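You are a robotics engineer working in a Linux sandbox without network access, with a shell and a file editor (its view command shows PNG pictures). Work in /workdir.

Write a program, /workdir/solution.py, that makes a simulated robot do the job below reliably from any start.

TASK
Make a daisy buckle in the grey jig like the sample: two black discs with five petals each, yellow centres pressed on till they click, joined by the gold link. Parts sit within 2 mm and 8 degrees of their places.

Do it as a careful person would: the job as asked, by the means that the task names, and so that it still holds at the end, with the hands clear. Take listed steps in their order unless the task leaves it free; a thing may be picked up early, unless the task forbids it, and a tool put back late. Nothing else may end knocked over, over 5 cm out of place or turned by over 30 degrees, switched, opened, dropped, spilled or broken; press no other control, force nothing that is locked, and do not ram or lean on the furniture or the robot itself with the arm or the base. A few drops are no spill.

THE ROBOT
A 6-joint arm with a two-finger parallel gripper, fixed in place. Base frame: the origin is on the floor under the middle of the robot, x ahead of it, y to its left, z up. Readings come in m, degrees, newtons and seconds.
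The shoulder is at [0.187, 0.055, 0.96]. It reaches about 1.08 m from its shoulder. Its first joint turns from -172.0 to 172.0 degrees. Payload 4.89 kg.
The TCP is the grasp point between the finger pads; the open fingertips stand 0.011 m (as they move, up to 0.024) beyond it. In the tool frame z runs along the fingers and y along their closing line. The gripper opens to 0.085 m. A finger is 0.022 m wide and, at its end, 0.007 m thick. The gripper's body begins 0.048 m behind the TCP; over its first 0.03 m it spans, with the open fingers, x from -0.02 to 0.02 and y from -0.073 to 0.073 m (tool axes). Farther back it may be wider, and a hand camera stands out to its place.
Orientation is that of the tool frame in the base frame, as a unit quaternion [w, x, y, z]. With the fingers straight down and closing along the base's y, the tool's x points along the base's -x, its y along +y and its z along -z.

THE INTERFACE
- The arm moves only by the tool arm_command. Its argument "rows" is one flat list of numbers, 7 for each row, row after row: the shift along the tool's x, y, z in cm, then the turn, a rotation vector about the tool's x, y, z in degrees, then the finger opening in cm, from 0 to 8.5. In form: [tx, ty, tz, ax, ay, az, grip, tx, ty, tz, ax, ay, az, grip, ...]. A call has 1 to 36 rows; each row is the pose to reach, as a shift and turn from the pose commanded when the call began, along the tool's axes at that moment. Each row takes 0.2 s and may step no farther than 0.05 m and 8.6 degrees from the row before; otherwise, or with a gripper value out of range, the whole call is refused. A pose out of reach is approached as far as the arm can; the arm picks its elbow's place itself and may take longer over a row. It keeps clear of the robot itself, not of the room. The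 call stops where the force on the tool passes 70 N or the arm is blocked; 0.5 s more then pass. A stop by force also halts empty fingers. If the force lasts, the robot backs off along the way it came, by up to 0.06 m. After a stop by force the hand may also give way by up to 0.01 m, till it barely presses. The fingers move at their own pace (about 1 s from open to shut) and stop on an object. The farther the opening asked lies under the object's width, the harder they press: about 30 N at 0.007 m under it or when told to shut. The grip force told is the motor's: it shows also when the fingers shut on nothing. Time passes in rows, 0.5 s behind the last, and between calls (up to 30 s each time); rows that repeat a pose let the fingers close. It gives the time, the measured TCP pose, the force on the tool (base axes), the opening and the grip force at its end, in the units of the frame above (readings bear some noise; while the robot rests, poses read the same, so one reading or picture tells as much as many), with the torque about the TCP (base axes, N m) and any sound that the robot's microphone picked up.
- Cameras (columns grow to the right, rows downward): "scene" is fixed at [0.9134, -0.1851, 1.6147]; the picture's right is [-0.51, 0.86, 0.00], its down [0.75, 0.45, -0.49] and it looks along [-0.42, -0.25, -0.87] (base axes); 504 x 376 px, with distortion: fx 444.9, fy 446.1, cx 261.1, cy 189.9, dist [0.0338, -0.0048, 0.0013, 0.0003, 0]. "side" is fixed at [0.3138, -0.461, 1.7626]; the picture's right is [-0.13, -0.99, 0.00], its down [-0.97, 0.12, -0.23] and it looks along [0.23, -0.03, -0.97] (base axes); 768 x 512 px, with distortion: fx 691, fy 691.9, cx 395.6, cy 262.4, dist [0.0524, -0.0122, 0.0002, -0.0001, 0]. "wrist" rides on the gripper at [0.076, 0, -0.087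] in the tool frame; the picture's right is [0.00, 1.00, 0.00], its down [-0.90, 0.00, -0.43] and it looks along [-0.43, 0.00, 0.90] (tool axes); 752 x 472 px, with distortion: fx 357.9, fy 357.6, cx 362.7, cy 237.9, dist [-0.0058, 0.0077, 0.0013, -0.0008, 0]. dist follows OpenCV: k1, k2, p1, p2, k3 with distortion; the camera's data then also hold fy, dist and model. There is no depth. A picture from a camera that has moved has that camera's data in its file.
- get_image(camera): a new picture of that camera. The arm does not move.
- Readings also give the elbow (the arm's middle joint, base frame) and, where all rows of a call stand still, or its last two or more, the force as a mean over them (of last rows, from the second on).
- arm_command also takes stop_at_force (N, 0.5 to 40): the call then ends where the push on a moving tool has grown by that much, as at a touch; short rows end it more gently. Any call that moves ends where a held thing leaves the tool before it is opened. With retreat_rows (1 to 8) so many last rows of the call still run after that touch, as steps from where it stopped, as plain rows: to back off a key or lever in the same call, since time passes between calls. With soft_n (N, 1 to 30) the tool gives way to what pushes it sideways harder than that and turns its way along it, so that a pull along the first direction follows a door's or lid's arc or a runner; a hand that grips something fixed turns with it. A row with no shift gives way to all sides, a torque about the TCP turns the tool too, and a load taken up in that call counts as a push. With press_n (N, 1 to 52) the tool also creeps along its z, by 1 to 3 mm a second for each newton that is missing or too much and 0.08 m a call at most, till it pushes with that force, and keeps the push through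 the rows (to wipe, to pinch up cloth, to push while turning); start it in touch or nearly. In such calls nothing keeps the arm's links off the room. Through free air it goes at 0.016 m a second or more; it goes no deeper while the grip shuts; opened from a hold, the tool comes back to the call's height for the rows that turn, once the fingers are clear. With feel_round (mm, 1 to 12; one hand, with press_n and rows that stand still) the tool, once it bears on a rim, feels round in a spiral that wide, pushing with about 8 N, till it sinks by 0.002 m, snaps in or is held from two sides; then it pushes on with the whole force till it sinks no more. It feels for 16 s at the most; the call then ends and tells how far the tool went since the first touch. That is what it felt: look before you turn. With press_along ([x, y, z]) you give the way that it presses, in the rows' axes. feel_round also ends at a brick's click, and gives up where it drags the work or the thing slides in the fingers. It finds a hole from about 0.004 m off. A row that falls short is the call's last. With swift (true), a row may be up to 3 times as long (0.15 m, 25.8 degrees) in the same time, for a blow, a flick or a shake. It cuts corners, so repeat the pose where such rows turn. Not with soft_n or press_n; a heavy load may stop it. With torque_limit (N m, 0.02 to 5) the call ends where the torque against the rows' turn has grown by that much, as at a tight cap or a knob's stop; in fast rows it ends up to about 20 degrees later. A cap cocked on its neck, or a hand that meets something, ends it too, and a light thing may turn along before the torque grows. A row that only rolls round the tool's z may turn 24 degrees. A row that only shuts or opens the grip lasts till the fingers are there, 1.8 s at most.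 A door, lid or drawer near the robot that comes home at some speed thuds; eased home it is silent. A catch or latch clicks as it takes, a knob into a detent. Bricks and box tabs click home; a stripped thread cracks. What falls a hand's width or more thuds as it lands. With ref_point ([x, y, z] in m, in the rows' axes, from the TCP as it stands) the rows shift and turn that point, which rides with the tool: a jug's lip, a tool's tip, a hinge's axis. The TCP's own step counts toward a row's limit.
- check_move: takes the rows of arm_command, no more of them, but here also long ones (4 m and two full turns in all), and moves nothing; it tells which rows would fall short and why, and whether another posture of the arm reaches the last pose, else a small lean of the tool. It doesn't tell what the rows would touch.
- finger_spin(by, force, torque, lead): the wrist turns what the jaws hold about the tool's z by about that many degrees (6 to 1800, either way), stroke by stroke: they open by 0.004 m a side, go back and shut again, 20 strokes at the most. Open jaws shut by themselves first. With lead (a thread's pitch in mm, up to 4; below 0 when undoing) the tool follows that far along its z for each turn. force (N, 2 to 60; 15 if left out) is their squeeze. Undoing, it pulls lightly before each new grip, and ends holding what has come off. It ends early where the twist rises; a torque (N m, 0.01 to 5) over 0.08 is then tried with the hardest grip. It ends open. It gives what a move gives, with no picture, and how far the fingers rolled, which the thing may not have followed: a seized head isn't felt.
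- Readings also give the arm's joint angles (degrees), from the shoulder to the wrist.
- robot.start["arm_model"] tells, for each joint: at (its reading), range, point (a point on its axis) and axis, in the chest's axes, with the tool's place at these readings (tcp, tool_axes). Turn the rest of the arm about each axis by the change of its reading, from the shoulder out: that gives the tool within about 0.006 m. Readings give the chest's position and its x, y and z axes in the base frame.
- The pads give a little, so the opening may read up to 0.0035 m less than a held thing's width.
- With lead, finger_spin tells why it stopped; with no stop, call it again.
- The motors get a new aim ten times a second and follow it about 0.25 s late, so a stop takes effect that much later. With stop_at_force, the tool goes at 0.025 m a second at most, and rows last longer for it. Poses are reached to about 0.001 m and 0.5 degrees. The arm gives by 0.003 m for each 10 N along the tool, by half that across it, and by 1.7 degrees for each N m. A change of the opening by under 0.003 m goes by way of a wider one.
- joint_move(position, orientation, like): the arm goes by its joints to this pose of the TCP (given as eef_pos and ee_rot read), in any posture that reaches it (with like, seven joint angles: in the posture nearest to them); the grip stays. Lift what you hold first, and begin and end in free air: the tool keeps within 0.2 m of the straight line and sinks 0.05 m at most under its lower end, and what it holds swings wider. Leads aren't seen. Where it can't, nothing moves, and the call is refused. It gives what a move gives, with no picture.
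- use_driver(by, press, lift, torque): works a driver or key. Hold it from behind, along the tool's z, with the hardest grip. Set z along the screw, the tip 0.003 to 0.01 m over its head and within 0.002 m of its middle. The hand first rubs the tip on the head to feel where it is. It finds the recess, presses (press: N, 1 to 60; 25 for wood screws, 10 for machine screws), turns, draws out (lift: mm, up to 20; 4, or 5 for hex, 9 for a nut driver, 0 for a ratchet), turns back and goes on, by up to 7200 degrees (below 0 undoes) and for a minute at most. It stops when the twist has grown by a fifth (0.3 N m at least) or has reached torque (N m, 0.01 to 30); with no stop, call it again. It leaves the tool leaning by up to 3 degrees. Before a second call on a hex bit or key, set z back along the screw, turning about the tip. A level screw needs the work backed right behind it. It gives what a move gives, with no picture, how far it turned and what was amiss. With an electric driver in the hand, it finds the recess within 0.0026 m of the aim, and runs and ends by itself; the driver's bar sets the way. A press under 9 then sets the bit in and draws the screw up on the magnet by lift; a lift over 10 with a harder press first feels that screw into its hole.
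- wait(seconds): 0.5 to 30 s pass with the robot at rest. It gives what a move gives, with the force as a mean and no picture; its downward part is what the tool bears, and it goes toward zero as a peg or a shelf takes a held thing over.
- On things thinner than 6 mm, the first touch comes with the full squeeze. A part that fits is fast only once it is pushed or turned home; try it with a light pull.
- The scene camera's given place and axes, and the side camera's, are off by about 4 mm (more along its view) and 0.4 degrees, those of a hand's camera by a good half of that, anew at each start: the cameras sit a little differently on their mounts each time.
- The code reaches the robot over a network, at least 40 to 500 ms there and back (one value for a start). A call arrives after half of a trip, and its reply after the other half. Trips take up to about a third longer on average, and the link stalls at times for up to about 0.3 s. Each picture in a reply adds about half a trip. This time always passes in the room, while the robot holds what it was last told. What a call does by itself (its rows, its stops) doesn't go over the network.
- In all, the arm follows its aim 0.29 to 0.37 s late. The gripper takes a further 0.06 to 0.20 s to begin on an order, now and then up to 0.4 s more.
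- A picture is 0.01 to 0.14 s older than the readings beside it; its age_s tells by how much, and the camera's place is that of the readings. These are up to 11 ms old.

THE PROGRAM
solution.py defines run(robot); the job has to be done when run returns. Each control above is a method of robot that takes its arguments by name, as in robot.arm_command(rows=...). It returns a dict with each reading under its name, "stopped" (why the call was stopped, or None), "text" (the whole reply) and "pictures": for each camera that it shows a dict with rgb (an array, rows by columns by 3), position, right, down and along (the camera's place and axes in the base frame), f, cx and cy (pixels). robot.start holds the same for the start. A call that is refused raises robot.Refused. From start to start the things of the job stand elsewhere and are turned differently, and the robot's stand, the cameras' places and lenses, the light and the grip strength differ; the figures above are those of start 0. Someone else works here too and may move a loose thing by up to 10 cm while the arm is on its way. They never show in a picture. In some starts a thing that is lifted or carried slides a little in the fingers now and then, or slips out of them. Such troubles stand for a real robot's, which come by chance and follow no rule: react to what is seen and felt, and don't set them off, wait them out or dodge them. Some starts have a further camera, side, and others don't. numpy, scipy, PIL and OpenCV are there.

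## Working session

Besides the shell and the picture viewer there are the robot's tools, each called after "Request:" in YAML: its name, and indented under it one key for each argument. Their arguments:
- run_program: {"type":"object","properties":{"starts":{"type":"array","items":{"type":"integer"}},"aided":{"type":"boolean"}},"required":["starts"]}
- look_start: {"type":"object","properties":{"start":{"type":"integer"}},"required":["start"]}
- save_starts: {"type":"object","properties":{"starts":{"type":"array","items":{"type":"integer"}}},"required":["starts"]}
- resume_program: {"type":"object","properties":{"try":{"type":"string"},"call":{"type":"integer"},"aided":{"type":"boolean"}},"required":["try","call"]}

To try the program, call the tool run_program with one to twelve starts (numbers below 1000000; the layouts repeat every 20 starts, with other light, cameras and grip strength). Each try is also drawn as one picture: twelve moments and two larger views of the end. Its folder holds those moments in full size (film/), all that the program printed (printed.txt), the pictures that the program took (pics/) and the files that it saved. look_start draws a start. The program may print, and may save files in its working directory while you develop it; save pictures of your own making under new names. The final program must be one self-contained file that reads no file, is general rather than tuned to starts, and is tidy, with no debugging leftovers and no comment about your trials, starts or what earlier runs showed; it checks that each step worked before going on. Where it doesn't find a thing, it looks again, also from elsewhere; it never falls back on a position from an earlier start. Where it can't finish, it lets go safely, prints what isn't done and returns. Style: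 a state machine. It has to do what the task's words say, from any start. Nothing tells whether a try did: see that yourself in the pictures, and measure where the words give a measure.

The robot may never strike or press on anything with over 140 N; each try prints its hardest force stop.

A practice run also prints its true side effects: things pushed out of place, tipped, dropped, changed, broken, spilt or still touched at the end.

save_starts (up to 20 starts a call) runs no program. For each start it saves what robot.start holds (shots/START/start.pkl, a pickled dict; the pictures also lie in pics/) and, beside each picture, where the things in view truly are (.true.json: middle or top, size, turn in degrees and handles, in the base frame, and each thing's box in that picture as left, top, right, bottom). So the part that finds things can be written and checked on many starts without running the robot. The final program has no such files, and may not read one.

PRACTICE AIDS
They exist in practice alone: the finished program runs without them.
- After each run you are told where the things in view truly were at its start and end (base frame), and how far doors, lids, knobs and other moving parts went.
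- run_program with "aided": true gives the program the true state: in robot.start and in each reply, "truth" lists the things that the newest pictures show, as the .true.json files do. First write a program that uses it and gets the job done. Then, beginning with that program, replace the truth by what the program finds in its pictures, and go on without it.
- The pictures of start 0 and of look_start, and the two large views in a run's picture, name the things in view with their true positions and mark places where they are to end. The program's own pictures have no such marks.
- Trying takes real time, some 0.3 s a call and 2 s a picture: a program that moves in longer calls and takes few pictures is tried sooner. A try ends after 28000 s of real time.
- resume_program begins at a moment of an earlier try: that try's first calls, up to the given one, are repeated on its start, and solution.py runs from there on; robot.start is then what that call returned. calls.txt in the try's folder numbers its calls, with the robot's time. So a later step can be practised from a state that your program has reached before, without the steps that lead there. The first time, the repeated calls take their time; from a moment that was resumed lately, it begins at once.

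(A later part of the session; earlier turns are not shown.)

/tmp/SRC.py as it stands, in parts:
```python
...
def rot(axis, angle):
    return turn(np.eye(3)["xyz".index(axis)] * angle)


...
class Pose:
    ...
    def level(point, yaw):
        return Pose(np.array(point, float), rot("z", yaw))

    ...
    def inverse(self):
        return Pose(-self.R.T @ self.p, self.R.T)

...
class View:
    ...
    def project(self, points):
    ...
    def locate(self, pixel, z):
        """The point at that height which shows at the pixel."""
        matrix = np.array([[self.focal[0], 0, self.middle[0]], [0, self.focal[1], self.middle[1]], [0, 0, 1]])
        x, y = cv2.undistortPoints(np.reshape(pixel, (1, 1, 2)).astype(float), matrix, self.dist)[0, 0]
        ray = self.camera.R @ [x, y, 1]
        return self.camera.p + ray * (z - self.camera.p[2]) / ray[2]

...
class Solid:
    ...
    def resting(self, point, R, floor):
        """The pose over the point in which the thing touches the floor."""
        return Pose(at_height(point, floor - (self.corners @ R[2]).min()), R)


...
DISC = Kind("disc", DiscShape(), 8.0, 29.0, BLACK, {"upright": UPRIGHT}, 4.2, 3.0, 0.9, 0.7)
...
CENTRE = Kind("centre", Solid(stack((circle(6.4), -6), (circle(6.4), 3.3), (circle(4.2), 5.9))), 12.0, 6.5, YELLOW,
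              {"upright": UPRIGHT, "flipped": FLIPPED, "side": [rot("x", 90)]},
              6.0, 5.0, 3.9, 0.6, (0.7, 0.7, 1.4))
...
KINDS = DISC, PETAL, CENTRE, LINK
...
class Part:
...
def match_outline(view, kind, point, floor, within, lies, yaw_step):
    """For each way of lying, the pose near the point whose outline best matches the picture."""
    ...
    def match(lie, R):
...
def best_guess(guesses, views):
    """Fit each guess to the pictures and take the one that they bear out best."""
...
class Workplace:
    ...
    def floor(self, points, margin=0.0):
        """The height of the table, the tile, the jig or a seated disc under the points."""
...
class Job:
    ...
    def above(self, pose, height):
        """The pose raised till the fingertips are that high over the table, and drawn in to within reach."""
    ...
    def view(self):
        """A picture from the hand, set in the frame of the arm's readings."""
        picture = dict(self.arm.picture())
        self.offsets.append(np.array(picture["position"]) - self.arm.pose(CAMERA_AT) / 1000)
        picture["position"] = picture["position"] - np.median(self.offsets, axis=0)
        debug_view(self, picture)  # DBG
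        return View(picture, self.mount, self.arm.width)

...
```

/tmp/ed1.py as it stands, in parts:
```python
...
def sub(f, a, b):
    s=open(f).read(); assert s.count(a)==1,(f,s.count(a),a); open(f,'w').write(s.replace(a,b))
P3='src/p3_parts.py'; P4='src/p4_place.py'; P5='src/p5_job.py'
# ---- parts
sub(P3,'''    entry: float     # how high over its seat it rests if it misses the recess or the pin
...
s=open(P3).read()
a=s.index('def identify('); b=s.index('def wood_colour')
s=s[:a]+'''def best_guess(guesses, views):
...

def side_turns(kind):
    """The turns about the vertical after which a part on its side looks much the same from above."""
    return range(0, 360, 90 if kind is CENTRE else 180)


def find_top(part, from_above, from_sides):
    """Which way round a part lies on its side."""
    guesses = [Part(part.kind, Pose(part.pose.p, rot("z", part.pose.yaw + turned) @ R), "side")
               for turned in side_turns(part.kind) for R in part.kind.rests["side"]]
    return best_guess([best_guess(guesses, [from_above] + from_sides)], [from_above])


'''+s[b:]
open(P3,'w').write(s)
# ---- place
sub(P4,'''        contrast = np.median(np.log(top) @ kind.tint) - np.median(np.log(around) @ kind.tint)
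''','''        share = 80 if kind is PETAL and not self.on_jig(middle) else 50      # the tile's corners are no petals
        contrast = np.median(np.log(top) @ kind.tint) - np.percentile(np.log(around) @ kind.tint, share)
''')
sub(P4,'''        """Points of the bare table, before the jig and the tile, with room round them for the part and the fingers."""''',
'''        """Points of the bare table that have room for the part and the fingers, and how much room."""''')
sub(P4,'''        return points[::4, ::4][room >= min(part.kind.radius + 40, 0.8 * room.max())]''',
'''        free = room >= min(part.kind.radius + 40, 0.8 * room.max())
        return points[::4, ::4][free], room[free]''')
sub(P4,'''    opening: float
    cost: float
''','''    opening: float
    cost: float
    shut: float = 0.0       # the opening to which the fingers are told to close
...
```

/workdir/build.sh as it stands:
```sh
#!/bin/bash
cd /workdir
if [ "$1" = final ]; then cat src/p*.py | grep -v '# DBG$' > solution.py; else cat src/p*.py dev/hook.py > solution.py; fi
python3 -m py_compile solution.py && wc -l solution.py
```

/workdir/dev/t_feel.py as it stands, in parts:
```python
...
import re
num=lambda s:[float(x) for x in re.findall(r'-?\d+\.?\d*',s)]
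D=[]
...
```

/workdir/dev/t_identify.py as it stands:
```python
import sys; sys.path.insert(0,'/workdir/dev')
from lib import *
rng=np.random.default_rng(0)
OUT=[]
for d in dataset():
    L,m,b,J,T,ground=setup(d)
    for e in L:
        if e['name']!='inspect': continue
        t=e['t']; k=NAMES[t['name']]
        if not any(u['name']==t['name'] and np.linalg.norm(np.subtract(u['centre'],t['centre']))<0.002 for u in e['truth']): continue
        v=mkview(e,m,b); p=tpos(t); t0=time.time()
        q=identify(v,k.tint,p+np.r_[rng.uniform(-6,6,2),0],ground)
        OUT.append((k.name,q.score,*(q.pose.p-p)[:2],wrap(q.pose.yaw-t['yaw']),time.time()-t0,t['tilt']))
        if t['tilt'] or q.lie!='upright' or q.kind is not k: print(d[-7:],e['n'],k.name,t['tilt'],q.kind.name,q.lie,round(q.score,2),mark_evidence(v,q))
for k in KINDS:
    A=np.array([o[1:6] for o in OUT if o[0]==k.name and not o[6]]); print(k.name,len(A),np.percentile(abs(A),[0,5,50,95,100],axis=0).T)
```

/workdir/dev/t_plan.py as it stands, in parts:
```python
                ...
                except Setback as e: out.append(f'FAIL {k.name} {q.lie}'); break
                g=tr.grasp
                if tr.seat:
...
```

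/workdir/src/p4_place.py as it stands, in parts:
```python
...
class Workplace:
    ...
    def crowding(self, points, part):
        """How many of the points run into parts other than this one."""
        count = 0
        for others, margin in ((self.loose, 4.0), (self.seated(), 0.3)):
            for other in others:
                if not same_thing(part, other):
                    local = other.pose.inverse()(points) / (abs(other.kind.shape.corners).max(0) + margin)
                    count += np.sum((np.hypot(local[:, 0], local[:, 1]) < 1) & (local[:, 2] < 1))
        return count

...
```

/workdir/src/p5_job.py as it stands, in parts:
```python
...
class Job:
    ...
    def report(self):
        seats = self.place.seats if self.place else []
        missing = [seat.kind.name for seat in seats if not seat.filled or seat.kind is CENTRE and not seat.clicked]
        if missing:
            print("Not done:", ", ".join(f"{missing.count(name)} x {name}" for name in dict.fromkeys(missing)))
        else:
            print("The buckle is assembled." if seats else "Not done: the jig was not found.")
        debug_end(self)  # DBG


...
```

```bash
cd /workdir; cat > /tmp/ed2.py <<'EOF'
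exec(open('/tmp/ed1.py').read().split('# ---- parts')[0])
s=open(P3).read()
a=s.index('def identify('); b=s.index('def wood_colour')
s=s[:a]+'''def side_turns(kind):
    """The turns about the vertical after which a part on its side looks much the same from above."""
    return range(0, 360, 90 if kind is CENTRE else 180)


def look_alikes(part):
    if part.lie != "side":
        return [part]
    return [Part(part.kind, Pose(part.pose.p, rot("z", part.pose.yaw + turned) @ R), "side")
            for turned in side_turns(part.kind) for R in part.kind.rests["side"]]


def identify(view, tint, point, floor):
    """The part of this tint near the point, and the way it lies, from a picture taken straight above it."""
    guesses = [guess for kind in KINDS if kind.tint == tint
               for guess in match_outline(view, kind, point, floor(point), 13, kind.rests, 6 if kind is DISC else 15)]
    for guess in guesses:
        height = guess.kind.shape.resting(guess.pose.p, guess.pose.R, floor(guess.pose.p)).p[2]
        guess.pose = Pose(view.locate(view.project(guess.pose.p), height), guess.pose.R)
    return best_guess([alike for guess in guesses for alike in look_alikes(guess)], [view])


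def find_top(part, from_above, from_sides):
    """Which way round a part lies on its side."""
    return best_guess([best_guess(look_alikes(part), [from_above] + from_sides)], [from_above])


'''+s[b:]
open(P3,'w').write(s)
EOF
python3 /tmp/ed2.py
sed -e "s/for d in dataset():/for d in dataset('016_start1[368]'):/" -e "s/                g=tr.grasp/                g=tr.grasp; gs=sorted(PL.seating_grasps(q),key=lambda g:g.cost); pts=gs[0].hand(hand_points(gs[0].opening)); (gs[0].cost>3 or not tr.seat) and print('   ',k.name,q.lie,q.level,(q.pose.p-J.p).round(),round(q.pose.yaw),'cost',round(gs[0].cost,1),'clut',round(W.clutter_cost(pts),1),'crowd',W.crowding(pts,q),PL.workable(gs[0].hand),len(seats))/" dev/t_plan.py > /tmp/tp.py; (python3 dev/t_identify.py > /tmp/a.txt 2>&1 &) ; python3 /tmp/tp.py | cut -c1-150; sleep 45; grep -E 'side' /tmp/a.txt
```

```text
    petal upright True [-46. 148.  11.] 10 cost 15.7 clut 0.0 crowd 5 True 9
    petal upright True [-98. 196.  11.] 10 cost 21.7 clut 0.0 crowd 7 True 8
    petal upright True [ 69. 256.   5.] -3 cost 9.6 clut 8.2 crowd 0 True 5
    petal flipped True [-151.  304.    5.] -107 cost 0.0 clut 0.0 crowd 0 True 3
    petal side True [-104.  408.    5.] 150 cost 0.0 clut 0.0 crowd 0 True 3
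    petal side True [ 17. 333.   5.] -170 cost 4.9 clut 0.0 crowd 0 True 2
    centre side True [-27. 110.   6.] 46 cost 0.1 clut 0.0 crowd 0 True 2
    centre side True [-120.  -72.    6.] -90 cost 0.0 clut 0.0 crowd 0 True 2
start13 14 25s [p upri c10.4 l-24 w13 ->[-120.  -72.] y-0 t24] p c21.7 l-7 [p upri c3.8 l-12 w12 ->[-104.  392.] y150 t12] [p flip c0.9 l-9 w18 ->[-10
    petal upright True [ 70. 197.   5.] 44 cost 6.9 clut 5.5 crowd 0 True 7
    petal upright True [-157.  205.    5.] 128 cost 3.7 clut 0.0 crowd 1 False 6
    centre side True [ 47. 159.   6.] 84 cost 0.9 clut 0.8 crowd 0 True 2
start16 15 8s p c3.0 l0 p c6.9 l-14 p c4.5 l-7 [c side c7.0 l0 w13 ->[ -8. 392.] y-150 t65] {(0, 170, 15, -90): 3, (0, 170, 15, 90): 1, (0, 170, 15, 0
    petal upright True [-45. 225.  11.] 139 cost 16.4 clut 0.0 crowd 5 False 5
    petal upright True [-72. 376.   5.] 135 cost 19.4 clut 0.0 crowd 6 True 5
    petal side True [ 36. 254.   5.] 93 cost 8.1 clut 3.3 crowd 0 True 4
    petal side True [-154.  290.    5.] -30 cost 1.4 clut 0.0 crowd 0 True 3
    petal side True [-72. 376.   5.] 30 cost 0.0 clut 0.0 crowd 0 True 3
    centre upright True [ 76. 174.   6.] -3 cost 8.8 clut 8.8 crowd 0 True 2
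    centre upright True [ 73. 206.   6.] -166 cost 4.1 clut 4.1 crowd 0 True 1
start18 15 21s [p upri c3.8 l-12 w12 ->[-72. 376.] y120 t12] [p upri c0.0 l0 w12 ->[-72. 376.] y-30 t0] [p side c6.6 l0 w18 ->[-120.  424.] y90 t65] p
_start5 16 petal 90 petal side 0.86 0.0
start11 16 centre 90 centre side 0.83 0.0
start13 18 centre 90 centre side 0.81 0.0
start13 38 petal 90 petal side 0.89 0.0
start14 21 petal 90 petal side 0.88 0.0
start15 18 petal 90 petal side 0.87 0.0
start16 20 centre 90 centre side 0.78 0.0
start18 32 petal 90 petal side 0.88 0.0
start18 35 petal 90 petal side 0.84 0.0
```

```bash
cd /workdir; cat > /tmp/ed3.py <<'EOF'
exec(open('/tmp/ed1.py').read().split('# ---- parts')[0])
sub(P4,'''                    local = other.pose.inverse()(points) / (abs(other.kind.shape.corners).max(0) + margin)
''','''                    frame = Pose.level(other.pose.p, other.pose.yaw).inverse()
                    local = frame(points) / (abs(frame(other.pose(other.kind.shape.corners))).max(0) + margin)
''')
EOF
python3 /tmp/ed3.py; python3 /tmp/tp.py | cut -c1-250; ./build.sh
cat > dev/brief.py <<'EOF'
import sys,re,glob
# compact log: one line per inspection;  usage: brief.py RUN [all]
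def brief(run):
    out=[];cur='';last=''
    num=lambda s:[float(x) for x in re.findall(r'-?\d+\.?\d*',s)]
    for l in open(f'{run}/printed.txt'):
        l=l.rstrip()
        m=re.match(r'\[(\d+)\] (.*)',l); n,b=(m.group(1),m.group(2)) if m else ('',l)
        w=b.split()
        if b.startswith('inspect'):
            out.append(cur); v=num(b[b.index('['):]); cur=f'{n}: {w[2][0]} {w[3][:4]} {w[4]} ({v[0]:.0f},{v[1]:.0f})y{v[3]:.0f}'+('' if w[1]=='True' else ' NOSHOW'); last=''
        elif b.startswith('again'):
            v=num(b[b.index('['):]); s=f' >{w[3]} y{v[3]:.0f} m'
            cur+=('' if s==last else s)+f'{v[4]:+.0f}'; last=s
        elif b.startswith('plan'): cur+=f' | {w[1]} l{w[3]} c{float(w[5]):.0f} w{float(w[7]):.0f}'
        elif b.startswith('pre '): cur+=f' pre {w[9]}/{w[4]}'
        elif b.startswith('grip'): cur+=' g'+w[1][:-1]
        elif b.startswith('hand'): v=num(b); cur+=f' hand {v[1]:.1f},{v[2]:.1f},{v[4]:.0f} s{v[6]:.2f} feel'
        elif b.startswith('feel'): cur+=f' {num(b[b.index(" to "):])[2]:.1f}'
        elif b.startswith('Setback'): cur+=' !!'+b[8:58]
        elif b.startswith('STATE survey'): cur+=' SURVEY'
        elif b.startswith('press'): cur+=' press '+w[1]+b[-9:]
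        elif '!!' in b: cur+=' '+' '.join(x for x in w if '!!' in x)
        elif b.startswith(('stray','jig','END','Not done','Traceback')): cur+=' ['+b[:60]+']'
    out.append(cur)
    return out
def plain(l): return re.match(r'\d+: . upri \S+ \S+ \| seat l\S+ c[0-4] \S+ pre \S+ g\S+ hand \S+ s\S+ feel( \S+){1,4}( press \S+)?$',l) and '!!' not in l
for run in sorted(glob.glob(f'/workdir/runs/{sys.argv[1]}*')):
    out=brief(run); print('==',run.split('/')[-1],len(out))
    print('\n'.join(l for l in out if len(sys.argv)>2 or not (plain(l) or l.startswith(' [jig') and len(l)<66)))
EOF
```

```text
    petal upright True [ 69. 256.   5.] -3 cost 9.6 clut 8.2 crowd 0 True 5
    petal flipped True [-151.  304.    5.] -107 cost 0.0 clut 0.0 crowd 0 True 3
    petal side True [-104.  392.    5.] 180 cost 0.0 clut 0.0 crowd 0 True 3
    petal side True [ 17. 333.   5.] -170 cost 4.9 clut 0.0 crowd 0 True 2
    centre side True [-27. 110.   6.] 46 cost 0.1 clut 0.0 crowd 0 True 2
    centre side True [-120.  -72.    6.] -60 cost 0.0 clut 0.0 crowd 0 True 2
start13 14 14s [p upri c3.8 l-12 w12 ->[-104.  392.] y-30 t12] [p flip c0.9 l-9 w18 ->[-104.  392.] y-90 t65] [p side c0.0 l0 w18 ->[-104.  408.] y-90 t65] [p side c0.1 l0 w18 ->[-104.  408.] y90 t65] [c side c0.1 l0 w12 ->[-120.  -72.] y-60 t0] [c s
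    petal upright True [ 70. 197.   5.] 44 cost 6.9 clut 5.5 crowd 0 True 7
    centre side True [ 47. 159.   6.] 84 cost 0.9 clut 0.8 crowd 0 True 2
start16 15 6s p c6.9 l-14 [c side c7.0 l0 w13 ->[ -8. 392.] y-150 t65] {(0, 170, 15, -90): 3, (0, 170, 15, 90): 1, (0, 170, 15, 0): 12, (0, 170, 15, -135): 1, (0, 170, 15, -45): 3}
    petal side True [ 36. 254.   5.] 93 cost 8.1 clut 3.3 crowd 0 True 4
    petal side True [-154.  290.    5.] -30 cost 1.4 clut 0.0 crowd 0 True 3
    petal side True [-72. 376.   5.] 90 cost 0.0 clut 0.0 crowd 0 True 3
    centre upright True [ 76. 174.   6.] -3 cost 8.8 clut 8.8 crowd 0 True 2
    centre upright True [ 73. 206.   6.] -166 cost 4.1 clut 4.1 crowd 0 True 1
start18 15 16s [p side c6.6 l0 w18 ->[-56. 424.] y-120 t65] [p side c1.6 l-12 w10 ->[-72. 376.] y90 t12] [p side c0.0 l0 w18 ->[-72. 376.] y90 t65] p c2.0 l-7 [c upri c2.2 l-12 w13 ->[-88. -56.] y-120 t12] c c4.1 l0 {(0, 170, 15, 45): 1, (0, 170, 15,
1544 solution.py
```

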